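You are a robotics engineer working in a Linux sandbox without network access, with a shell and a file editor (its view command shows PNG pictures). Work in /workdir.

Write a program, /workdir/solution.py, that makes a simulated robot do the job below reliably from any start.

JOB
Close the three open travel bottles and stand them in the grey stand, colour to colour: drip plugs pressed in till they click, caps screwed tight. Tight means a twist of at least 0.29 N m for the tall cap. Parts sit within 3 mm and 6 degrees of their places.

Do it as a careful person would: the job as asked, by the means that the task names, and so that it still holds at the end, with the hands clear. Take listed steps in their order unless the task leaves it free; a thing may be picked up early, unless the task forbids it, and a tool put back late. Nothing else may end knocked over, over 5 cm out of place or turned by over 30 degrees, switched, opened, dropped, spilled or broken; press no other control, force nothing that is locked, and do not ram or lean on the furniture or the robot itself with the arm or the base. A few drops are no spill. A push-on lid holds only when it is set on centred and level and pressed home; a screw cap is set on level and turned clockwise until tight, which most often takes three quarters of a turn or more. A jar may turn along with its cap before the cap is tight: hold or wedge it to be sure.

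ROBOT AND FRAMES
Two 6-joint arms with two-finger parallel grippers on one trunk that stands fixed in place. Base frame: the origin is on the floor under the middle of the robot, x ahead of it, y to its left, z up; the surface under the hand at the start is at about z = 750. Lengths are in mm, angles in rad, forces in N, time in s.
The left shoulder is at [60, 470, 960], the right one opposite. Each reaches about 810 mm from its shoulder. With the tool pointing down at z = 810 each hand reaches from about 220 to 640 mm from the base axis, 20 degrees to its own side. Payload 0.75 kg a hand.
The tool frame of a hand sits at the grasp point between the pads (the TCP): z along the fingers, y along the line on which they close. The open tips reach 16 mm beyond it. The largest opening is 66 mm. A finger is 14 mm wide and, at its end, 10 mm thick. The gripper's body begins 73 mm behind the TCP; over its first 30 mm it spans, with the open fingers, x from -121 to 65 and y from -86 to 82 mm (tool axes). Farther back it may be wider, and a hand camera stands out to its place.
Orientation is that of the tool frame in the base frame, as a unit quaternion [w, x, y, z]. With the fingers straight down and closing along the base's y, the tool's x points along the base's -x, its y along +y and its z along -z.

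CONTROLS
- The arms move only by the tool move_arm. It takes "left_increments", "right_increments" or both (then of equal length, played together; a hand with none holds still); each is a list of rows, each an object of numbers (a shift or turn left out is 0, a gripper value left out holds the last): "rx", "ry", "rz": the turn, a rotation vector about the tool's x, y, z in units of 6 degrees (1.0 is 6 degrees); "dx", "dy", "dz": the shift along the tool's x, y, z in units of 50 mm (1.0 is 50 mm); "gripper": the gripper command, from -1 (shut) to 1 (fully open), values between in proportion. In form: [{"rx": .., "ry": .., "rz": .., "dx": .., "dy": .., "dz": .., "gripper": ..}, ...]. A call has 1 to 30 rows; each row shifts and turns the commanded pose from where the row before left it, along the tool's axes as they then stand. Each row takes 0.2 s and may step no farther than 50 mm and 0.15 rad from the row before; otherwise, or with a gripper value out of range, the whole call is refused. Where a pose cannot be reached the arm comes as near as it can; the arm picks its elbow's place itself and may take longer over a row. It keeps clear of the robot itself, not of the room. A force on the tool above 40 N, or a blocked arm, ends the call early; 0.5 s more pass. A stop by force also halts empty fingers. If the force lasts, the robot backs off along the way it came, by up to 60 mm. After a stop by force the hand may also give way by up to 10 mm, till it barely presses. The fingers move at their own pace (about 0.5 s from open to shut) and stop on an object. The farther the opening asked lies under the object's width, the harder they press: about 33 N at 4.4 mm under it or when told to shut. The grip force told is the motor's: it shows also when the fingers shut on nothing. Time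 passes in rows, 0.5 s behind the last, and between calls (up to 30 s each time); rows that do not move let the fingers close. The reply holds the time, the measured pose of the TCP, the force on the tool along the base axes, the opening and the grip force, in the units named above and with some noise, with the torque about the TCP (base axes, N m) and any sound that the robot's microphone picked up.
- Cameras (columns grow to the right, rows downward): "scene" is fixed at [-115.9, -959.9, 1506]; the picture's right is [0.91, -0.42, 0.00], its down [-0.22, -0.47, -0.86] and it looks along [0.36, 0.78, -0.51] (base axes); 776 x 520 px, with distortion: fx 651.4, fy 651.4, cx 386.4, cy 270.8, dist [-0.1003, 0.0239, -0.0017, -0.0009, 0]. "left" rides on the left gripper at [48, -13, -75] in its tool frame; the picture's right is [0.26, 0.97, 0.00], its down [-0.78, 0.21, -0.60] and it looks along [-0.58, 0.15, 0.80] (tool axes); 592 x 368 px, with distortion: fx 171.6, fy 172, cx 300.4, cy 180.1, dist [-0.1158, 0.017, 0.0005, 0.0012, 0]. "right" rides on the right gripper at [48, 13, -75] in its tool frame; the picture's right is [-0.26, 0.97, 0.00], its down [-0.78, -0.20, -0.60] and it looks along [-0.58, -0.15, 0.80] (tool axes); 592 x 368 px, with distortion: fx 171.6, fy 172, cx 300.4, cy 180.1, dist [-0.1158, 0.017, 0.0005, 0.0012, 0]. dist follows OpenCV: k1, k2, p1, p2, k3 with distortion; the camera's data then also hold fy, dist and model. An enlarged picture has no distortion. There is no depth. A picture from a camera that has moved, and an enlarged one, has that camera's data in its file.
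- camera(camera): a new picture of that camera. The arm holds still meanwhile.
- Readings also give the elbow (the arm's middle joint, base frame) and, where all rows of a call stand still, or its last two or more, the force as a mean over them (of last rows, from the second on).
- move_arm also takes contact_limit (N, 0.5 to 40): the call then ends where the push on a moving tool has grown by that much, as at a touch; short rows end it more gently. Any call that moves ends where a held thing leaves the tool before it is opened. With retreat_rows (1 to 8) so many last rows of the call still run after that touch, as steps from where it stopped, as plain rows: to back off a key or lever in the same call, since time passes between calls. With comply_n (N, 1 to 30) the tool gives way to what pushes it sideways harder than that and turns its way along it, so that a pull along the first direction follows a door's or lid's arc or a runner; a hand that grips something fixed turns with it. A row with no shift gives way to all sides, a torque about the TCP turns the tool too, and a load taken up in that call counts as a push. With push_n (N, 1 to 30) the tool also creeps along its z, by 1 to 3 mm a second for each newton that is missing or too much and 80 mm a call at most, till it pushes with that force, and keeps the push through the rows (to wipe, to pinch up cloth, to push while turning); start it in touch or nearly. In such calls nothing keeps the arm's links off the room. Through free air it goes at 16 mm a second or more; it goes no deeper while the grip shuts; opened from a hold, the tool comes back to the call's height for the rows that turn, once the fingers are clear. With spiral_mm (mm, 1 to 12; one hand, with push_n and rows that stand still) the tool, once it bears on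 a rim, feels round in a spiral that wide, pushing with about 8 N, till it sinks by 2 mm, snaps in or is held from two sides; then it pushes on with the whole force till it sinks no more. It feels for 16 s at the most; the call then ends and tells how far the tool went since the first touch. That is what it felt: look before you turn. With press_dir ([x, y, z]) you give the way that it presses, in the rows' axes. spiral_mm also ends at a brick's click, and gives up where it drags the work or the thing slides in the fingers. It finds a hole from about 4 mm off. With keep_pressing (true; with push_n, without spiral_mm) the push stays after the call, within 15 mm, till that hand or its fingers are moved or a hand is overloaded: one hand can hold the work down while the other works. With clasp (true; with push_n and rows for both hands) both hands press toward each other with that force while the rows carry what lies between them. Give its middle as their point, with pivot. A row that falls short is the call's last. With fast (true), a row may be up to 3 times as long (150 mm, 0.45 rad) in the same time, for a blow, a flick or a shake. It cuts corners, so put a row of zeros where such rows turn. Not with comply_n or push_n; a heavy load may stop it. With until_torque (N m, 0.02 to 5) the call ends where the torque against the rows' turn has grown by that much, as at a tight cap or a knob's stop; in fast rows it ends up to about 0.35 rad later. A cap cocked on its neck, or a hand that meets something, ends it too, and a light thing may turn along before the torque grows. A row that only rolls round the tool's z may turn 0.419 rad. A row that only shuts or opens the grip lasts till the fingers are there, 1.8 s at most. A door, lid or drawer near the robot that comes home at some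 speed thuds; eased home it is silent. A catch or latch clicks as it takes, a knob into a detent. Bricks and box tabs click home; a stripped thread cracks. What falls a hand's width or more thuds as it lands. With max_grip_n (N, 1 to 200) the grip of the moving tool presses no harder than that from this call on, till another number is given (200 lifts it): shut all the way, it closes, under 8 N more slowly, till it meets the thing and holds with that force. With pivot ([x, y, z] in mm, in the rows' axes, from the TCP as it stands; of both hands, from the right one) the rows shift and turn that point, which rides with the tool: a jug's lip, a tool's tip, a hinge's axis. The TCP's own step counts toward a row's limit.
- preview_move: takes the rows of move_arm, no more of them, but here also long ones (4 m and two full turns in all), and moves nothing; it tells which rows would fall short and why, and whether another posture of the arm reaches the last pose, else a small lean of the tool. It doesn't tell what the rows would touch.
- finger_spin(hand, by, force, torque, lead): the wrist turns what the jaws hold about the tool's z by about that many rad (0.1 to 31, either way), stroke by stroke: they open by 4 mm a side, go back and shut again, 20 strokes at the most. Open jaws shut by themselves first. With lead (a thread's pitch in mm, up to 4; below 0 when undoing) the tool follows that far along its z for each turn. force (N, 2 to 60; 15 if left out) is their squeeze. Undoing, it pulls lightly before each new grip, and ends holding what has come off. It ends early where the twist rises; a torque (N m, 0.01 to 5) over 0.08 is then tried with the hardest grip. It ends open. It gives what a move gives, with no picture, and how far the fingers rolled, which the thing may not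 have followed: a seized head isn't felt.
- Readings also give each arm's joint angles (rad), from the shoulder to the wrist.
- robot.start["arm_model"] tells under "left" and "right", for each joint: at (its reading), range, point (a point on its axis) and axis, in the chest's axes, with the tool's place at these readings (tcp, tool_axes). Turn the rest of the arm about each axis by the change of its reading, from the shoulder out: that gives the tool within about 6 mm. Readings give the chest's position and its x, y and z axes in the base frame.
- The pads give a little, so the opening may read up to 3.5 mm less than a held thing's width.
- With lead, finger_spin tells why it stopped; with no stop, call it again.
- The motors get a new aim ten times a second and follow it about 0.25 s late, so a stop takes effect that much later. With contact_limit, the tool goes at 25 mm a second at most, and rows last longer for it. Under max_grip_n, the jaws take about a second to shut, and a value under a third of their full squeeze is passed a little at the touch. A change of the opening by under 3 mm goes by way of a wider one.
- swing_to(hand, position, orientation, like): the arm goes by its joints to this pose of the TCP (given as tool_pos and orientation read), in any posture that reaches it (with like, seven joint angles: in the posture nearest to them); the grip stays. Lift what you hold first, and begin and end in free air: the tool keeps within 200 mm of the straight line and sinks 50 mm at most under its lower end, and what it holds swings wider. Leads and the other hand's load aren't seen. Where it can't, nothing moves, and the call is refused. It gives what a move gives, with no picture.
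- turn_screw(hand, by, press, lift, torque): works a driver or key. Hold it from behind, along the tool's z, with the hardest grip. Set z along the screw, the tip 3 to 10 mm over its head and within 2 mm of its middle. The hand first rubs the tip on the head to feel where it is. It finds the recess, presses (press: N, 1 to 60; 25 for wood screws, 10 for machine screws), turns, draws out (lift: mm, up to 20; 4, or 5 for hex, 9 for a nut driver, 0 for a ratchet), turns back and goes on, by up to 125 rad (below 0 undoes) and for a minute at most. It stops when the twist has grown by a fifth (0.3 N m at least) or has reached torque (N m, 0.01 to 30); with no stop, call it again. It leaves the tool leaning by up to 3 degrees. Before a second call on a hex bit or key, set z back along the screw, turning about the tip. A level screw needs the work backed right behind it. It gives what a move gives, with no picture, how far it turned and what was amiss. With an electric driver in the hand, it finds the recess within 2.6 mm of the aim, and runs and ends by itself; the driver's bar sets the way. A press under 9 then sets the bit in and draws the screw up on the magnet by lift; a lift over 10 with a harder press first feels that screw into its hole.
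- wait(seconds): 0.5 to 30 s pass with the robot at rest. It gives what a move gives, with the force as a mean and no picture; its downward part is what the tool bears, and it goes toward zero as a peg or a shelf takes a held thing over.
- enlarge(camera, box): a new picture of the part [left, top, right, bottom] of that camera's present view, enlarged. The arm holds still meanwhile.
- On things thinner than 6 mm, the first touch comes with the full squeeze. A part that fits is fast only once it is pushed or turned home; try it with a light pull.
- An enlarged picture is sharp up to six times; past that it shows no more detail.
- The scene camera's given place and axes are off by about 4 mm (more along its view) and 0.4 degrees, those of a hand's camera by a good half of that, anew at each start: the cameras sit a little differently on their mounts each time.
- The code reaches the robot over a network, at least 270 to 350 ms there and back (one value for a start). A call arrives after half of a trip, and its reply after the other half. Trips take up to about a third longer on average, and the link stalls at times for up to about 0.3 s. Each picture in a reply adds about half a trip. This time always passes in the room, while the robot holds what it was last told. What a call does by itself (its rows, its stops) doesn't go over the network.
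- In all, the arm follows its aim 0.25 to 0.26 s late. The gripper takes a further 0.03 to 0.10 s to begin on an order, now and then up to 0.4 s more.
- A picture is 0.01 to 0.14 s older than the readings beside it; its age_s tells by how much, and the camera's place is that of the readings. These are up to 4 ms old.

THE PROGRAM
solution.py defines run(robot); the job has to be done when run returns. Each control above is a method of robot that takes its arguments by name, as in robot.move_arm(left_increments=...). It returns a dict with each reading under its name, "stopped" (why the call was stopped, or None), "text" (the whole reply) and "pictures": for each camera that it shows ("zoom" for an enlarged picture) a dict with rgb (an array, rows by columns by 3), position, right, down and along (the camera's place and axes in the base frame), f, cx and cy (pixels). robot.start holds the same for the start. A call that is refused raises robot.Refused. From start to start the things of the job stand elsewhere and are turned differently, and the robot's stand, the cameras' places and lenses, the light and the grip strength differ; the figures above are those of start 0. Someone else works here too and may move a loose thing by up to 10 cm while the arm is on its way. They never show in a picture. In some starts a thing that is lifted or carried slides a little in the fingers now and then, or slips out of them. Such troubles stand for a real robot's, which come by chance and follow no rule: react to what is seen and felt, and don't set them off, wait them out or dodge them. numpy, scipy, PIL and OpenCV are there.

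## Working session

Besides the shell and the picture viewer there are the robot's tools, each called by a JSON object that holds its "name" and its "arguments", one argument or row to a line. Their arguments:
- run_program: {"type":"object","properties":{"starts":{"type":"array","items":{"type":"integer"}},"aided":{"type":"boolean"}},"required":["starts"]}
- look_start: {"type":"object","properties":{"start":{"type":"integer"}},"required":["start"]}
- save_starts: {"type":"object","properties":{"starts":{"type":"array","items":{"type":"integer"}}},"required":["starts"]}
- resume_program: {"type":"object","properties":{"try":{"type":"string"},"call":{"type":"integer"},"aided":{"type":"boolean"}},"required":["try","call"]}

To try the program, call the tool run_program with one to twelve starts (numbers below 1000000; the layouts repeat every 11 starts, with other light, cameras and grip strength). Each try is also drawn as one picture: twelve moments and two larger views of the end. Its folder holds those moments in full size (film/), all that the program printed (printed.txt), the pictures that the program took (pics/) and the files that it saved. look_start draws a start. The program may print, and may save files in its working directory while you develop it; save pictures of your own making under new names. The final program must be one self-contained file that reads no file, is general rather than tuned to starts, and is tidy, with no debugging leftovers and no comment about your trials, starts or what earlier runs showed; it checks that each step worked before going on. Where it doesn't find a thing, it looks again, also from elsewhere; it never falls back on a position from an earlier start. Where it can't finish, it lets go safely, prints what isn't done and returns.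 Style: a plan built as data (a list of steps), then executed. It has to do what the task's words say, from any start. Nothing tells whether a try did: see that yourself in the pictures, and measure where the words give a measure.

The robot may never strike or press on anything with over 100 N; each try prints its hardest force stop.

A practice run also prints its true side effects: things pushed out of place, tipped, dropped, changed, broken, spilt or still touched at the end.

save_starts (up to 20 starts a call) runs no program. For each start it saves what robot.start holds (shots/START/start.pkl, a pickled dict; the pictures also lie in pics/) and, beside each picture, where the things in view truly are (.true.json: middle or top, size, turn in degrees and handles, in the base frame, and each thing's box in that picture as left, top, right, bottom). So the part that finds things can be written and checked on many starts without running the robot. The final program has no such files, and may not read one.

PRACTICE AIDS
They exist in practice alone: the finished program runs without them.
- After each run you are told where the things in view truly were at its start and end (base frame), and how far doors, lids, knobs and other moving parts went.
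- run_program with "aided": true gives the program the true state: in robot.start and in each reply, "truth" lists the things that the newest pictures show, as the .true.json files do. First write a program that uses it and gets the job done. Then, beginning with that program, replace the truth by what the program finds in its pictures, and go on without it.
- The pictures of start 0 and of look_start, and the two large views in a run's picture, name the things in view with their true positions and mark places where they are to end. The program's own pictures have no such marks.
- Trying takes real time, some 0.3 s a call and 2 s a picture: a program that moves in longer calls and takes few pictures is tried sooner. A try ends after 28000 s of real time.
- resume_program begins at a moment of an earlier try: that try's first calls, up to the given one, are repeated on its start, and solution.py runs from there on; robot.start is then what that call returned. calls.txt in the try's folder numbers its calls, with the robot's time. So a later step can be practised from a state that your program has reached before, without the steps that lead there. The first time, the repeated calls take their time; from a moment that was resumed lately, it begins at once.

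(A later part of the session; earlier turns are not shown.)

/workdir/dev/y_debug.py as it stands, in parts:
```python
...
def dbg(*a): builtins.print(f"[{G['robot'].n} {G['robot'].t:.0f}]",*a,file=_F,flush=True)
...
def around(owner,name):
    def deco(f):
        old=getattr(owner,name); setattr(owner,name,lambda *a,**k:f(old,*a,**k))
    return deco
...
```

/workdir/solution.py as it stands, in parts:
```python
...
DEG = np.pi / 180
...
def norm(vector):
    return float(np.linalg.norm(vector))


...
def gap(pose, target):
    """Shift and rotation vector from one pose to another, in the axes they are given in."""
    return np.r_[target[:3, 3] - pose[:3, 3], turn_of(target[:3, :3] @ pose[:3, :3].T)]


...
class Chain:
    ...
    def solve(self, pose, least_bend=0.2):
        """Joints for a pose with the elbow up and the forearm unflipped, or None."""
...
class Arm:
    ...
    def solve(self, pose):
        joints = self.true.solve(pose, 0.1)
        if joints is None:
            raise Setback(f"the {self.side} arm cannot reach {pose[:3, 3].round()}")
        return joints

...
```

View /workdir/pics/a.png

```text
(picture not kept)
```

```bash
cd /workdir; cat dev/p5_eyes.py
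```

```text
# ---------------------------------------------------------------- looking at the table

# Poses for seeing the stand: out and sideways from it, height, lean and roll (degrees).
STAND_VIEWS = ((0, 0, 1000, 0, 0), (20, 0, 930, 0, -60), (20, 0, 930, 0, 60), (-60, 100, 950, 0, 30),
               (-60, -100, 950, 0, -30), (-50, 0, 925, 40, 0), (-130, 0, 950, 65, 0),
               (-110, -30, 925, 55, 25), (-30, 0, 950, 35, 155), (-60, 30, 960, 30, -150))
# Poses for seeing the table: out and aside from the stand's middle, height, lean and heading inward.
TABLE_VIEWS = ((-90, 190, 1090, 15, 0), (20, 260, 1020, 5, 25), (-160, 140, 980, 25, 25),
               (-60, 130, 1000, 22, -15), (90, 200, 1060, -8, 60))
POOR_MATCH, GOOD_MATCH = 0.55, 0.73
# How a held part may have moved in the fingers: the slide downward and the swing (degrees).
SMALL_MOVES = ((0, 0), (6, 0), (0, 15), (0, -15), (12, 0), (0, 30), (0, -30), (-6, 0))
LOAD_MOVES = {"bottle": [(slide, 0) for slide in (0, 6, 12, 18, 24, -6, 31, 38, 45, 52)],
              "plug": SMALL_MOVES, "cap": SMALL_MOVES}


class Eyes:
    """Calibrates the cameras on the stand and finds the parts."""

    def __init__(self, robot, arms):
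        self.robot, self.arms = robot, arms
        self.scene = View(robot.start["pictures"]["scene"])
        self.scene_fix, self.scene_aimed = np.eye(4), False
        self.room = self.mover = None
        self.searches = Counter()

    def from_scene(self, points=None, margin=0.0):
        view = take_picture(self.robot, "scene", self.scene, points, margin)
        view.pose = self.scene_fix @ view.told
        return view

    # the stand

    def find_stand(self):
        """Spot the stand from the hands' resting places or else from farther in."""
        ahead = np.array([420.0, 0.0, STAND_Z])
        for inward in (0, 200, 330):
            for arm in self.arms.values():
                spot = arm.told.pose(arm.rest)[:3, 3]
                spot[1] -= np.sign(spot[1]) * inward
                arm.swing(arm.solve(frame(hand_axes(arm.heading_to(spot)), spot)))
            for look in (lambda: self.from_scene([ahead], 260), *(arm.look for arm in self.arms.values())):
                view = look()
                stand, score = spot_stand(view, ahead, 260)
                if score > 0.4:
                    stand = settle_stand(view, stand)
                    self.room = Room(stand, [arm.true for arm in self.arms.values()])
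                    self.mover = Mover(self.arms, self.room)
                    return
        raise Setback("the stand is not in sight")

    def holes(self):
        return [self.room.stand.hole(colour) for colour in COLOURS]

    def calibrate(self, arm):
        """Tie an arm's readings and its camera to the stand and to its own fingers."""
        stand = self.room.stand
        self.mover.rest(self.mover.other(arm))
        arm.sightings, shifts = [], []
        arm.open(36)
        for out, aside, height, lean, roll in STAND_VIEWS:
            radius = min(arm.distance_to(stand.centre) + out, 530 + 200 * np.sin(lean * DEG))
            heading = arm.heading_to(stand.centre) + aside / radius
            spot = np.r_[(arm.true.shoulder + level(heading) * radius)[:2], height]
            joints = arm.true.solve(frame(hand_axes(heading, lean * DEG, roll * DEG * arm.true.sign), spot))
            if joints is None or self.mover.clearance(arm, joints, FULL_OPENING) < 5:
                continue
            self.mover.travel(arm, joints)
            if arm.width < 50:
                view = arm.look(carry(arm.pose, [[0, -28, TIP_Z], [0, 28, TIP_Z], [0, 0, -15]]), 8)
                view.pose = view.tool @ arm.told_mount
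                shifts += [shift for shift in [fit_fingers(view, arm.width)] if shift is not None]
                if len(shifts) == 2:
                    arm.open(FULL_OPENING)
            if arm.sight_stand(arm.look(self.holes(), 32 if arm.sightings else 60), stand):
                arm.calibrate(np.mean(shifts, 0) if shifts else None)
        arm.open(FULL_OPENING)
        if len(arm.sightings) < 5:
            raise Setback(f"the {arm.side} hand's camera does not make out the stand")

    def aim_scene(self):
        stand = self.room.stand
        view = self.from_scene(self.holes(), 60)
        seen, score = spot_stand(view, stand.centre, 60)
        if score > 0.4:
            start = stand_as_seen(stand, settle_stand(view, seen)) @ view.pose
            pose, _, share = fit_to_stand(view, stand, start, [4] * 3 + [0.005] * 3)
            if share > 0.6:
                self.scene_fix, self.scene_aimed = pose @ inverse(view.told), True
                self.scene.pose = self.scene_fix @ self.scene.told

    # finding parts

    def covers(self, view, arm, part=None):
        """Outlines of the fingers, and of whatever else is known to lie in front of a part."""
        solids, others = [], list(self.room.parts.values())
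        if arm is not None:
            fingers = finger_solids(arm.width) + finger_solids(arm.width, FINGER_ROOT)
            solids += [carry(view.tool, finger) for finger in fingers]
            others += [arm.load.moved(view.tool)] if arm.load else []
        for other in others if part else ():
            toward, offset = colour_middle(part) - view.eye, colour_middle(other) - view.eye
            if other.key != part.key and norm(offset) < norm(toward) and angle_between(offset, toward) < 0.7:
                solids += opaque_solids(other)
        return [hull_of(view, solid) for solid in solids]

    def take_posts(self, which):
        """Bring both hands to a pair of places from which they overlook the table."""
        out, aside, height, lean, heading = TABLE_VIEWS[which % len(TABLE_VIEWS)]
        for arm, way in zip(self.arms.values(), (1, -1)):
            spot = self.room.stand.centre * [1, 1, 0] + [out, way * aside, height]
            joints = reach_for(arm, frame(hand_axes(-way * heading * DEG, lean * DEG), spot))
            if joints is not None and self.mover.route(arm, arm.joints, joints, FULL_OPENING) is not None:
                self.mover.travel(arm, joints, FULL_OPENING)

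    def all_cameras(self, point, margin):
        """Enlarged pictures of a point from every camera that faces it."""
        sights = []
        for arm in self.arms.values():
            arm.lens.pose = arm.pose @ arm.mount
            if arm.lens.shows(arm.lens.project(point), 4):
                view = arm.look(point, margin)
                sights.append(Sight(view, self.covers(view, arm), 1.5))
        if self.scene.shows(self.scene.project(point), 4):
            sights.append(Sight(self.from_scene(point, margin), [], 3.5))
        return sights

    def visits(self, point, bearings, far):
        """Have a hand's camera look down aslant at a point, along one bearing after another; yields its arm."""
        for toward in bearings:
            eye = point + far * unit(UP - level(toward))
            arms = sorted(self.arms.values(), key=lambda arm: arm.distance_to(eye))
            for swing, arm in itertools.product((0, 35, -35), arms):
                axes = hand_axes(toward + swing * DEG, 28 * DEG)
                joints = arm.true.solve(frame(axes, eye - axes @ arm.mount[:3, 3]), 0.35)
                if joints is None or self.mover.clearance(arm, joints, FULL_OPENING, alone=True) < 12:
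                    continue
                self.mover.rest(self.mover.other(arm))
                if self.mover.route(arm, arm.joints, joints, FULL_OPENING) is not None:
                    self.mover.travel(arm, joints, FULL_OPENING)
                    yield arm
                    break

    def walk_around(self, point, margin):
        """Enlarged pictures of a point, which the hands go and take from up to three sides."""
        sights = []
        for arm in itertools.islice(self.visits(point, np.array([-45, 45, 0, -90, 90]) * DEG, 270), 3):
            view = arm.look(point, margin)
            sights.append(Sight(view, self.covers(view, arm), 1.5))
        return sights

    def overview(self):
        corners = [self.room.stand.centre + [x, y, -20] for x in (-130, 270) for y in (-380, 380)]
        views = [(arm.look(), arm) for arm in self.arms.values()] + [(self.from_scene(corners, 20), None)]
        return [(Sight(view, self.covers(view, arm)), arm) for view, arm in views]

    def rounds(self, first):
        """Pictures of the table, with a way to look closer: post by post, and in the end all of them together."""
        from_hands = []
        for post in range(len(TABLE_VIEWS) + 1):
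            self.take_posts(first + post)
            if not self.scene_aimed:
                self.aim_scene()
            *hands, scene = (sight for sight, _ in self.overview())
            from_hands += hands
            yield hands + [scene], self.all_cameras
        yield from_hands + [scene], self.walk_around

    def search(self, wanted):
        """Look for parts, given by kind and colour, round after round till all are made out.

        A part that has to be sought over and over is looked at from another post first each time.
        """
        room, scores, clear = self.room, dict.fromkeys(wanted, POOR_MATCH), {}
        for key in scores:
            room.parts.pop(key, None)
        first = max(0, min(self.searches[key] for key in scores) - 1)
        self.searches.update(list(scores))
        begun, room.surveyed = room.surveyed, room.surveyed and all(kind != "bottle" for kind, _ in scores)
        for count, (overview, look_closer) in enumerate(self.rounds(first)):
            for colour in COLOURS:
                kinds = [kind for kind in PROFILES if scores.get((kind, colour), 1) < GOOD_MATCH]
                finds = self.search_table(colour, kinds, overview, look_closer, count > 0)
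                missing = [kind for kind in kinds if kind not in [find.part.kind for find in finds]]
                finds += [find for kind in missing if begun for find in self.search_seat(kind, colour)]
                for score, part, sights in finds:
                    if score > scores[part.key]:
                        scores[part.key], clear[part.key] = score, self.adopt(part, sights)
            if min(scores.values()) > (GOOD_MATCH if count < 2 else POOR_MATCH):
                break
        room.surveyed = True
        for key in (key for key in clear if not clear[key]):
            self.look_at_end(room.parts[key])

    def search_table(self, colour, kinds, overview, look_closer, also_fallen):
        """The best find for each kind among the patches of a colour."""
        room, best, small = self.room, {}, [kind for kind in kinds if kind != "bottle"]
        known = [part for part in room.parts.values() if part.colour == colour and part.kind not in kinds]
        groups = (("bottle", 804, False, [kind for kind in kinds if kind == "bottle"]),
                  ("cap", 765, False, kinds if also_fallen else small),
                  ("cap", 794, True, small if also_fallen and room.surveyed else []))
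        for shape, height, on_stand, group in groups:
            spots = colour_spots(overview, shape, colour, room.stand, height, on_stand) if group else []
            for spot in spots[:7]:
                sure = [find.part for find in best.values() if find.score > GOOD_MATCH]
                if set(group) <= {part.kind for part in sure}:
                    break
                if any(part.distance(spot[None])[0] < 3 for part in known + sure):
                    continue
                sights = look_closer(spot, 32)
                if len(sights) > 1:
                    find = recognise(group, colour, spot, room.level_at(spot), sights, colour in room.plugged)
                    if find.score > max(POOR_MATCH, best.get(find.part.kind, (0,))[0]):
                        best[find.part.kind] = find
        return list(best.values())

    def search_seat(self, kind, colour):
        """The find, if any, of a part in or on its place, or of a bottle in any hole."""
        seats = [self.room.seat(kind, colour)]
        if kind == "bottle":
            seats += [seats[0].shifted(hole - self.room.hole(colour)) for hole in self.holes()
                      if norm(hole - self.room.hole(colour)) > 1]
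        others = [part for part in self.room.parts.values() if part.kind == kind and part.colour != colour]
        for seat in (seat for seat in seats if all(norm(part.foot - seat.foot) > 20 for part in others)):
            sights = self.all_cameras(colour_middle(seat), 36)
            for rise in (0, 8, 18) if len(sights) > 1 else ():
                part = fit_part(seat.shifted(UP * rise), sights, [4, 4, 4, 0.2, 0.2, 0.1], (6, 4, 2.5, 1.5, 1),
                                closed=colour in self.room.plugged)
                if agreement(sights) > 0.6 and any(sight.shows(part) for sight in sights):
                    return [Find(agreement(sights), part, sights)]
        return []

    def adopt(self, part, sights):
        """Note a part that was found; tells whether it is clear which way round it lies."""
        verdicts = {is_right_way_round(sight, part) for sight in sights} - {None} if part.kind == "cap" else {True}
        if verdicts == {False}:
            part = part.turned_over()
        self.room.note(self.room.at_rest(part))
        return len(verdicts) == 1 or part.tilt < 40 * DEG

    def look_at_end(self, cap):
        """Go and see which end of a lying cap is the open one."""
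        bearings = [bearing(cap.axis) + (end + off) * DEG for off in (0, 20, -20, 35, -35) for end in (0, 180)]
        for arm in self.visits(cap.middle, bearings, 180):
            seen, sight = self.fit_from(arm, cap)
            verdict = seen and is_right_way_round(sight, seen)
            if verdict is not None:
                return self.room.note(seen if verdict else seen.turned_over())

    def absent(self, parts):
        """The keys of those parts whose places are in plain view and empty."""
        overview, gone = self.overview(), set()
        robot = [solid for arm in self.arms.values() for solid in arm_solids(arm)]
        hidden = {arm: [] if arm else [hull_of(sight.view, solid) for solid in robot] for sight, arm in overview}
        for part in parts:
            verdicts = {Sight(sight.view, self.covers(sight.view, arm, part) + hidden[arm]).shows(part)
                        for sight, arm in overview}
            if verdicts - {None} == {False}:
                gone.add(part.key)
        return gone

    def review(self):
        """Search again for the parts that are in doubt, and for loose ones that are no longer where they were."""
        room = self.room
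        wanted, room.doubted = room.doubted | self.absent(filter(room.is_loose, room.parts.values())), set()
        if wanted:
            self.search(sorted(wanted))

    # close looks

    def fit_from(self, arm, part, reach=9, sway=0.05, depth=1.5):
        """A part as a hand's camera shows it now (None if it is not there), and the picture."""
        view = arm.look(part.points(), 6 + reach)
        sight = Sight(view, self.covers(view, arm, part))
        sigma = [4, 4, depth, *[0.01 if part.kind == "bottle" else sway] * 2, 0.15]
        fits = []

        def guesses():
            yield part, 0.0
            yield slid_into_place(part, [sight], reach), 0.0
            _, share, best = max(fits, key=lambda fit: fit[0])
            if share < 0.8 and self.room.is_loose(part) and part.kind != "bottle":
                for turn in (0, 20, -20) if best.tilt > 45 * DEG else (0,):
                    yield self.room.at_rest(best).swung(rot_z(turn * DEG)), 0.03

        for guess, doubt in guesses():
            fitted = fit_part(guess, [sight], sigma, closed=self.room.is_closed(part))
            fits.append((sight.share - doubt, sight.share, fitted))
            if sight.share > 0.85:
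                break
        _, sight.share, fitted = max(fits, key=lambda fit: fit[0])
        return fitted if sight.share > 0.5 and sight.shows(fitted) is not False else None, sight

    def confirm(self, arm, part, *leeway):
        seen, sight = self.fit_from(arm, part, *leeway)
        if seen is None:
            self.room.forget(part)
            raise Setback(f"{part} is not where it was")
        if part.kind == "cap" and self.room.is_loose(part) and is_right_way_round(sight, seen) is False:
            self.room.note(self.room.at_rest(seen.turned_over()))
            raise Setback(f"{part} has its opening at the other end")
        self.room.note(self.room.at_rest(seen))
        return seen

    def check_load(self, arm):
        """See how the held part sits in the fingers: it may have slid down or swung between the pads."""
        moves, points = LOAD_MOVES[arm.load.kind], arm.carried.points()
        view = arm.look(np.r_[points, points - UP * max(moves)[0] / 2], 8)
        sight, axes = Sight(view, self.covers(view, arm)), view.tool[:3, :3]
        pads = frame(np.eye(3), PADS)
        fits = []
        for slide, tip in moves:
            guess = arm.load.moved(view.tool @ pads @ frame(rot_y(tip * DEG), np.zeros(3)) @ inverse(pads))
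            fitted = fit_part(guess.shifted(-UP * slide), [sight], [2.5, 0.6, 2.5, 0.01, 0.08, 0.01],
                              basis=axes, closed=guess.colour in self.room.plugged)
            fits.append((sight.share - 0.015 * len(fits), fitted))
            if sight.share > 0.8:
                break
        share, fitted = max(fits, key=lambda fit: fit[0])
        if share > 0.5:
            arm.load = fitted.moved(inverse(view.tool))

    def is_lifted(self, arm, bottle):
        """Whether a bottle has come up with the plug that the hand holds."""
        view = arm.look(bottle.points(), 15)
        sight, shares = Sight(view, self.covers(view, arm, bottle)), []
        for rise in (0, 8, 12, 16):
            fit_part(bottle.shifted(UP * rise), [sight], [1.5, 1.5, 1.5, 0.02, 0.02, 0.01], closed=True)
            shares.append(sight.share)
        return max(shares[1:]) > max(shares[0], 0.4) + 0.15

    def plain_share(self, arm, tool, points):
        """How many of the points the camera of a loaded hand would see from a pose."""
        view = copy.copy(arm.lens)
        view.tool, view.pose = tool, tool @ arm.mount
        covers = self.covers(view, arm) + [hull_of(view, solid) for solid in opaque_solids(arm.load.moved(tool))]
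        return uncovered(view, view.project(points), covers).mean()

    def find_seat(self, arm, kind, colour):
        """The place for the held part, as the hand's camera shows what it is to sit in or on."""
        room = self.room
        if kind == "bottle":
            view = arm.look(self.holes(), 28)
            pose, _, share = fit_to_stand(view, room.stand, view.pose, [3, 3, 0.3, 1e-4, 1e-4, 0.02])
            if share > 0.15:
                room.stand = moved_stand(room.stand, view.pose @ inverse(pose))
            return room.seat(kind, colour)
        below = room.seat("bottle" if kind == "plug" else "plug", colour)
        from_above = unit(carry(arm.pose, arm.mount[:3, 3]) - colour_middle(below))[2] > 0.65
        below = self.confirm(arm, below, 4, 0.01, 0.2 if from_above else 3)
        return Part(kind, colour, upright(np.r_[below.middle[:2], HOLE_FLOOR_Z + SEAT_HEIGHT[kind]]))
```

```bash
cd /workdir/dev; grep -n "def aligned" -A14 p*.py; grep -n "def backed_off" -A12 p*.py; cat build.sh
cat > z_inch.py <<'EOF'


@around(Arm,'inch')
def _(old,self,pose,*a):
    g=gap(self.pose,pose); j=self.solve(pose)-self.joints
    if norm(g[3:])>4*DEG or norm(g[:3])>12 or abs(j).max()>0.1: dbg('   BIGINCH',g[:3],g[3:]/DEG,'dj',np.round(j,3).tolist(),'at',np.round(self.joints,3).tolist())
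    return old(self,pose,*a)
@around(Arm,'send')
def _(old,self,rows,**k):
    p0=self.pose; r=old(self,rows,**k)
    if not r: dbg('   STOPPED rows',[{a:round(b,2) for a,b in row.items()} for row in rows],'from',np.round(p0,2).tolist(),'to',np.round(self.pose,2).tolist(),'F',self.force,'M',self.moment)
    return r
EOF
./build.sh y_debug.py z_inch.py; tail -12 ../solution.py
```

```text
p6_grips.py:68:def aligned(tool, part, target):
p6_grips.py-69-    """The tool's pose that takes a part along to a target's place and axis with the least turn."""
p6_grips.py-70-    turn = turn_onto(part.axis, target.axis)
p6_grips.py-71-    return frame(turn @ tool[:3, :3], target.middle + turn @ (tool[:3, 3] - part.middle))
p6_grips.py-72-
p6_grips.py-73-
p6_grips.py-74-def lies_nose_down(part):
p6_grips.py-75-    return part.kind == "plug" and part.tilt > 90 * DEG
p6_grips.py-76-
p6_grips.py-77-
p6_grips.py-78-def strain(path):
p6_grips.py-79-    """How awkward postures are: a stretched elbow, a straight wrist, a hand rolled far."""
p6_grips.py-80-    _, _, elbow, swivel, wrist, roll = abs(np.array(path)).T
p6_grips.py-81-    return (2 * max(0, 0.9 - elbow.min()) + 4 * max(0, 0.45 - wrist.min())
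p6_grips.py-82-            + 0.2 * swivel.max() ** 2 + 0.07 * roll.max() ** 2)
p6_grips.py:62:def backed_off(tool, part):
p6_grips.py-63-    """The pose from which the open fingers close in on a part, and to which they return."""
p6_grips.py-64-    depth = TIP_Z - carry(inverse(tool), part.points())[:, 2].min()
p6_grips.py-65-    return shifted(tool, UP * 8 - tool[:3, 2] * (depth + 12))
p6_grips.py-66-
p6_grips.py-67-
p6_grips.py-68-def aligned(tool, part, target):
p6_grips.py-69-    """The tool's pose that takes a part along to a target's place and axis with the least turn."""
p6_grips.py-70-    turn = turn_onto(part.axis, target.axis)
p6_grips.py-71-    return frame(turn @ tool[:3, :3], target.middle + turn @ (tool[:3, 3] - part.middle))
p6_grips.py-72-
p6_grips.py-73-
p6_grips.py-74-def lies_nose_down(part):
#!/bin/bash
cd /workdir/dev; cat p[0-9]*.py "$@" > ../solution.py; python3 -m py_compile ../solution.py && wc -l ../solution.py
2790 ../solution.py


@around(Arm,'inch')
def _(old,self,pose,*a):
    g=gap(self.pose,pose); j=self.solve(pose)-self.joints
    if norm(g[3:])>4*DEG or norm(g[:3])>12 or abs(j).max()>0.1: dbg('   BIGINCH',g[:3],g[3:]/DEG,'dj',np.round(j,3).tolist(),'at',np.round(self.joints,3).tolist())
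    return old(self,pose,*a)
@around(Arm,'send')
def _(old,self,rows,**k):
    p0=self.pose; r=old(self,rows,**k)
    if not r: dbg('   STOPPED rows',[{a:round(b,2) for a,b in row.items()} for row in rows],'from',np.round(p0,2).tolist(),'to',np.round(self.pose,2).tolist(),'F',self.force,'M',self.moment)
    return r
```

{"name": "run_program", "arguments": {
  "starts": [207,205],
  "aided": true
}}

```text
start 207: the program ran to its end; ended at 1367 s after 839 calls; force stops 1, the hardest at 54 N; side effects: none; picture: runs/033_start207/film.png
truly, at the start (base frame, mm): blue-banded bottle middle [577.0, 123.0, 796.0], turned -132.0 degrees; pink-banded bottle middle [361.0, 311.0, 796.0], turned -84.0 degrees; green-banded bottle middle [544.0, 270.0, 796.0], turned 147.0 degrees; drip plug middle [518.0, 66.0, 767.0], turned -14.0 degrees; tall cap middle [468.0, 82.0, 772.0], turned 12.0 degrees; drip plug middle [344.0, -207.0, 759.0], turned 9.0 degrees; tall cap middle [618.0, -183.0, 766.0], turned 50.0 degrees; drip plug middle [604.0, -1.0, 761.0], turned -81.0 degrees; tall cap middle [479.0, -269.0, 766.0], turned 164.0 degrees; bottle stand middle [398.0, 39.0, 769.0], turned -90.0 degrees; bottle board middle [433.0, 29.0, 758.0], turned -90.0 degrees; washed cap middle [361.0, -435.0, 767.0], turned -90.0 degrees; bottle brush middle [428.0, -495.0, 812.0], turned -90.0 degrees
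truly, at the end (base frame, mm): blue-banded bottle middle [402.0, 103.0, 808.0], turned -152.0 degrees; pink-banded bottle middle [401.0, 43.0, 808.0], turned -134.0 degrees; green-banded bottle middle [401.0, -17.0, 808.0], turned 91.0 degrees; tall cap middle [402.0, 103.0, 856.0], turned -131.0 degrees; tall cap middle [401.0, 43.0, 856.0], turned -15.0 degrees; tall cap middle [401.0, -17.0, 856.0], turned 109.0 degrees; bottle brush middle [428.0, -495.0, 812.0], turned -90.0 degrees; washed cap middle [361.0, -495.0, 767.0], turned -90.0 degrees; washed cap middle [361.0, -435.0, 767.0], turned -90.0 degrees; washed cap middle [361.0, -555.0, 767.0], turned -90.0 degrees; lens box middle [358.0, 535.0, 759.0], turned -86.0 degrees; short peg middle [468.0, -450.0, 780.0], turned -90.0 degrees; short peg middle [468.0, -540.0, 780.0], turned -90.0 degrees; peg board middle [453.0, -495.0, 764.0], turned -90.0 degrees; wipes box middle [463.0, 530.0, 758.0], turned -95.0 degrees; long peg middle [543.0, -495.0, 795.0], turned -90.0 degrees
Setback while trying to press the pink drip plug in till it clicks: the right arm was stopped: stopped in row 5 (right hand): the force on the tool passed its limit at 54 N (the readings are from after the stop); the commanded pose is now the measured one
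All three bottles are closed and stand in their holes.

start 205: the program ran to its end; ended at 1348 s after 793 calls; force stops 0; side effects: none; picture: runs/033_start205/film.png
truly, at the start (base frame, mm): blue-banded bottle middle [463.0, -363.0, 796.0], turned 142.0 degrees; pink-banded bottle middle [646.0, 8.0, 796.0], turned -3.0 degrees; green-banded bottle middle [365.0, 83.0, 802.0], turned 87.0 degrees; drip plug middle [332.0, 14.0, 759.0], turned -156.0 degrees; tall cap middle [589.0, -220.0, 772.0], turned 177.0 degrees; drip plug middle [619.0, 93.0, 764.0], turned 50.0 degrees; tall cap middle [425.0, -302.0, 766.0], turned 98.0 degrees; drip plug middle [507.0, -18.0, 767.0], turned -176.0 degrees; tall cap middle [633.0, -85.0, 766.0], turned 8.0 degrees; bottle brush middle [478.0, -595.0, 812.0], turned -90.0 degrees; washed cap middle [411.0, -535.0, 767.0], turned -90.0 degrees; lens box middle [408.0, 435.0, 759.0], turned -86.0 degrees; short peg middle [518.0, -550.0, 780.0], turned -90.0 degrees; washed cap middle [411.0, -595.0, 767.0], turned -90.0 degrees; long peg middle [593.0, -535.0, 795.0], turned -90.0 degrees; wipes box middle [513.0, 430.0, 758.0], turned -95.0 degrees
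truly, at the end (base frame, mm): blue-banded bottle middle [449.0, -5.0, 808.0], turned -164.0 degrees; pink-banded bottle middle [449.0, -65.0, 808.0], turned -77.0 degrees; green-banded bottle middle [451.0, -124.0, 808.0], turned 98.0 degrees; tall cap middle [449.0, -5.0, 856.0], turned 111.0 degrees; tall cap middle [449.0, -65.0, 856.0], turned 68.0 degrees; tall cap middle [451.0, -124.0, 856.0], turned -61.0 degrees; bottle brush middle [478.0, -595.0, 812.0], turned -90.0 degrees; washed cap middle [411.0, -535.0, 767.0], turned -90.0 degrees; lens box middle [408.0, 435.0, 759.0], turned -86.0 degrees; washed cap middle [411.0, -595.0, 767.0], turned -90.0 degrees; short peg middle [518.0, -550.0, 780.0], turned -90.0 degrees; wipes box middle [513.0, 430.0, 758.0], turned -95.0 degrees; washed cap middle [411.0, -655.0, 767.0], turned -90.0 degrees; peg board middle [503.0, -595.0, 764.0], turned -90.0 degrees; long peg middle [593.0, -535.0, 795.0], turned -90.0 degrees; short peg middle [518.0, -640.0, 780.0], turned -90.0 degrees
All three bottles are closed and stand in their holes.
```

```bash
cd /workdir/runs/033_start207; n=$(grep -n STOPPED debug.txt | head -1 | cut -d: -f1); sed -n "$((n-22)),$((n+32))p" debug.txt | cut -c1-1200; echo; grep BIGINCH debug.txt ../033_start205/debug.txt | cut -c1-260
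```

```text
[386 613]       go l n2 z 834.2 e [ 0.1 -0.2 -0.3] [ 0.1  0.  -0.1] F [-2.1  1.2  0.5]
[386 613]    line_up -> rise 22.7 F [-2.1  1.2  0.5] off [ 0.1 -0.1]
[386 613]   go  sink
[387 614]       go l n2 z 831.5 e [ 0.8 -0.7  1.5] [-0.1 -0.1 -0.1] F [ 0.  -0.5  0.9]
[388 616]       go l n2 z 826.0 e [0.3 0.1 0.4] [ 0.1  0.  -0.1] F [ 1.2 -1.4  1.1]
[389 617]       go l n2 z 822.2 e [0.2 0.2 1.1] [-0.  -0.1 -0. ] F [0.  0.6 2. ]
[390 618]       go l n2 z 817.0 e [0.1 0.2 0.4] [ 0.1 -0.1 -0.1] F [0.9 0.8 1.1]
[391 619]       go l n2 z 812.8 e [0.2 0.  0.7] [ 0.1 -0.  -0.1] F [-0.2  0.8  1.5]
[392 621]       go l n2 z 812.2 e [ 0.8 -0.5  4.7] [-0.2 -0.2 -0.1] F [ 1.5 -1.2  8.6]
[392 621]    sink -> rise 0.7 F [ 1.5 -1.2  8.6] off [ 1.  -0.6]
[392 621]   go  let_go
[395 626]       go l n10 z 891.1 e [ 0.5 -0.6 -0.1] [-0.1  0.   0. ] F [ 0.3 -1.2 -3. ]
[396 626]   fit l 0.89 d [-0.5 -0.6 -0.9] the pink bottle at [406.   39.  807.7] tilt 0.2 az 4 | err [-1.4 -0.9 -0.3] tilt 0 yaw -129
[396 626] STEP press the pink drip plug in till it clicks
[399 626] PLAN toward_seat the pink plug right g66f h0.0 lean 51 hd 94 c 1.0+0.0 to [ 396.  -217.1  753.3] g66 sweep 0 []
[400 640]   go  close_in
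[401 646]       go r n24 z 792.7 e [-0.  -1.5 -2.4] [-0.8  0.3  0.1] F [ 0.9 -0.7  0.3]
[403 647]   fit r 0.95 d [ 0.3  1.5 -0.1] the pink plug at [ 351.  -206.4  758.9] tilt 117.3 az -87 | err [ 0.8 -0.5 -0.1] tilt 117 yaw 9
[404 650]       go r n4 z 774.3 e [ 0.6  0.2 -0.3] [-0.4 -0.2  0.1] F [-2.  -1.9  3.2]
[405 650]   fit r 0.96 d [ 0.1 -0.1 -0. ] the pink plug at [ 351.1 -206.4  758.9] tilt 117.1 az -87 | err [ 0.8 -0.5 -0.1] tilt 117 yaw 9
[405 650]    BIGINCH [-0.7  2.1 -2.4] [ 0.1  0.2 -0.1] dj [0.006, 0.01, -0.002, -3.128, -1.691, 3.135] at [0.362, 0.556, 2.248, 1.487, 0.825, -2.669]
[406 652]    >>  stopped in row 5 (right hand): the force on the tool passed its limit at 54 N (the readings are from after the stop); the commanded pose is now the measured one
[406 652]    STOPPED rows [{'dx': 0.0, 'dy': 0.01, 'dz': -0.0, 'rx': -0.02, 'ry': 0.01, 'rz': 0.08}, {'dx': 0.43, 'dy': -0.24, 'dz': -0.21, 'rx': 0.64, 'ry': 1.15, 'rz': -0.01}, {'dx': 0.46, 'dy': -0.25, 'dz': -0.14, 'rx': 0.64, 'ry': 1.15, 'rz': -0.01}, {'dx': 0.47, 'dy': -0.26, 'dz': -0.07, 'rx': 0.64, 'ry': 1.15, 'rz': -0.01}, {'dx': 0.47, 'dy': -0.26, 'dz': 0.01, 'rx': 0.64, 'ry': 1.15, 'rz': -0.01}, {'dx': 0.47, 'dy': -0.26, 'dz': 0.08, 'rx': 0.64, 'ry': 1.15, 'rz': -0.01}, {'dx': 0.46, 'dy': -0.25, 'dz': 0.15, 'rx': 0.64, 'ry': 1.15, 'rz': -0.01}, {'dx': -0.39, 'dy': 0.21, 'dz': -0.2, 'rx': -0.58, 'ry': -1.06, 'rz': 0.02}, {'dx': -0.41, 'dy': 0.22, 'dz': -0.14, 'rx': -0.58, 'ry': -1.06, 'rz': 0.02}, {'dx': -0.42, 'dy': 0.23, 'dz': -0.09, 'rx': -0.58, 'ry': -1.06, 'rz': 0.02}, {'dx': -0.42, 'dy': 0.24, 'dz': -0.02, 'rx': -0.58, 'ry': -1.06, 'rz': 0.02}, {'dx': -0.42, 'dy': 0.24, 'dz': 0.04, 'rx': -0.58, 'ry': -1.06, 'rz': 0.02}, {'dx': -0.41, 'dy': 0.23, 'dz': 0.1, 'rx': -0.58, 'ry': -1.06, 'rz': 0.02},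 {'dx': -0.4, 'dy': 0.23, 'dz': 0.16, 'rx': -0.58, 'ry': -1.06, 'rz': 0.02}] from [[0.04, -1.0, -0.05, 352.3], [-0.63, -0.06, 0.77, -215.18], [-0.78, 0.0, -0.63, 774.31], [0.0, 
[406 652]       go r n2 z 769.8 e [11.1 -6.4 -2. ] [-11.8  -6.7  -1.3] F [-0.8  1.   2. ]
[406 652] PRINT Setback while trying to press the pink drip plug in till it clicks: the right arm was stopped: stopped in row 5 (right hand): the force on the tool passed its limit at 54 N (the readings are from after the stop); the commanded pose is now the measured one
[408 655]   go  let_go
[410 658]      swing r ok 60 d 0.00 [ 361.9 -219.7  769.6] 
[411 660]       go r n5 z 793.0 e [-1.1 -0.2 -1.8] [-0.2 -0.1  0.2] F [-0.1  1.4  2.1]
[415 666] PLAN toward_seat the pink plug right g117f h0.0 lean 0 hd -86 c 0.0+0.1 to [ 402.1 -221.8  764.2] g117 sweep 0 []
[415 666]   go  close_in
[416 683]       go r n16 z 807.7 e [ 1.1 -0.7 -0.7] [ 0.2 -0.1 -0.2] F [-2.6 -3.4  1.1]
[417 683]   fit r 0.99 d [-1.3  0.3 -0.6] the pink plug at [ 349.9 -206.1  758.4] tilt 117.0 az -92 | err [ 0.6 -1.2 -0.6] tilt 117 yaw 3
[418 686]       go r n5 z 779.3 e [ 0.2 -0.   0.8] [ 0.2 -0.   0. ] F [-2.8 -2.6  1.5]
[419 686]   fit r 0.99 d [ 0.6  0.7 -0.3] the pink plug at [ 350.4 -205.3  758.1] tilt 116.8 az -92 | err [ 1.1 -0.5 -0.9] tilt 117 yaw 3
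[420 688]       go r n2 z 774.0 e [ 0.3 -0.  -0.1] [-0.1  0.1 -0. ] F [-3.8 -2.   0.3]
[421 689]       go r n2 z 772.1 e [0.8 1.3 1.3] [ 0.3 -0.2  0.1] F [-1.6 -1.5  1.7]
[422 691]     shut r 20.9 33.1
[423 693]   go  put_down
[424 698]       go r n17 z 805.9 e [-0.3 -0.1  0.2] [-0.1  0.1  0.2] F [-3.  -2.8  0.7]
[425 698]   load 0.98/1 dfoot [ 0.1  0.  -2.5] dtilt 0.9 w 20.9 the pink plug at [ 390.8 -219.5  794.9] tilt 117.2 az 168 | err [ 0.5 -0.4 -1.1] tilt 117 yaw -99
[426 700]       go r n4 z 784.2 e [-0.6 -0.   0.2] [-0.2  0.2  0.3] F [-3.8 -2.5  1.5]
[427 702]       go r n3 z 774.6 e [-2.3 -2.4 -0.4] [-0.2  0.5 -0. ] F [-0.4 -1.1  1.7]
[428 704]       go r n4 z 773.9 e [-1.  -1.4  5.4] [-0.2  0.2 -0.3] F [-6.7 -8.  14.4]
[428 704]   go  let_go
[431 708]       go r n5 z 812.6 e [-0.4  0.2  0.3] [ 0.2 -0.  -0.1] F [-0.4 -0.8 -2.8]
[432 708]   fit r 0.99 d [-0.3  0.8 -3.6] the pink plug at [ 390.8 -220.3  759.4] tilt 116.8 az 168 | err [ 0.6 -0.2  0.4] tilt 117 yaw -97
[432 708] PLAN toward_seat the pink plug right g78 h0.0 lean 39 hd -12 c 0.5+0.0 to [ 431.2 -222.   753.3] g78 sweep 0 []
[432 708]   go  close_in
[433 723]       go r n28 z 795.5 e [-1.4  0.6 -1.6] [ 0.3  0.3 -0.1] F [ 1.9  2.8 -3.1]
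[434 723]   fit r 1.00 d [ 0.1  0.  -0.1] the pink plug at [ 390.9 -220.2  758.9] tilt 117.0 az 168 | err [ 0.7 -0.2 -0.1] tilt 117 yaw -97
[435 726]       go r n4 z 772.9 e [-1.3  0.8 -0.2] [0.2 0.1 0. ] F [-2.  -3.1  2.4]
[436 726]   fit r 0.99 d [ 0.3 -0.1 -0.1] the pink plug at [ 391.3 -220.4  758.8] tilt 117.1 az 168 | err [ 1.  -0.3 -0.2] tilt 117 yaw -97
[437 728]       go r n2 z 769.4 e [-0.4  0.6 -0.3] [ 0.4  0.2 -0.2] F [-1.6 -2.9  1.9]
[438 729]       go r n2 z 767.1 e [ 0.   0.4 -0. ] [-0.2 -0.2 -0. ] F [-2.9 -1.9  2.2]
[439 731]     shut r 20.5 32.9

debug.txt:[405 650]    BIGINCH [-0.7  2.1 -2.4] [ 0.1  0.2 -0.1] dj [0.006, 0.01, -0.002, -3.128, -1.691, 3.135] at [0.362, 0.556, 2.248, 1.487, 0.825, -2.669]
```

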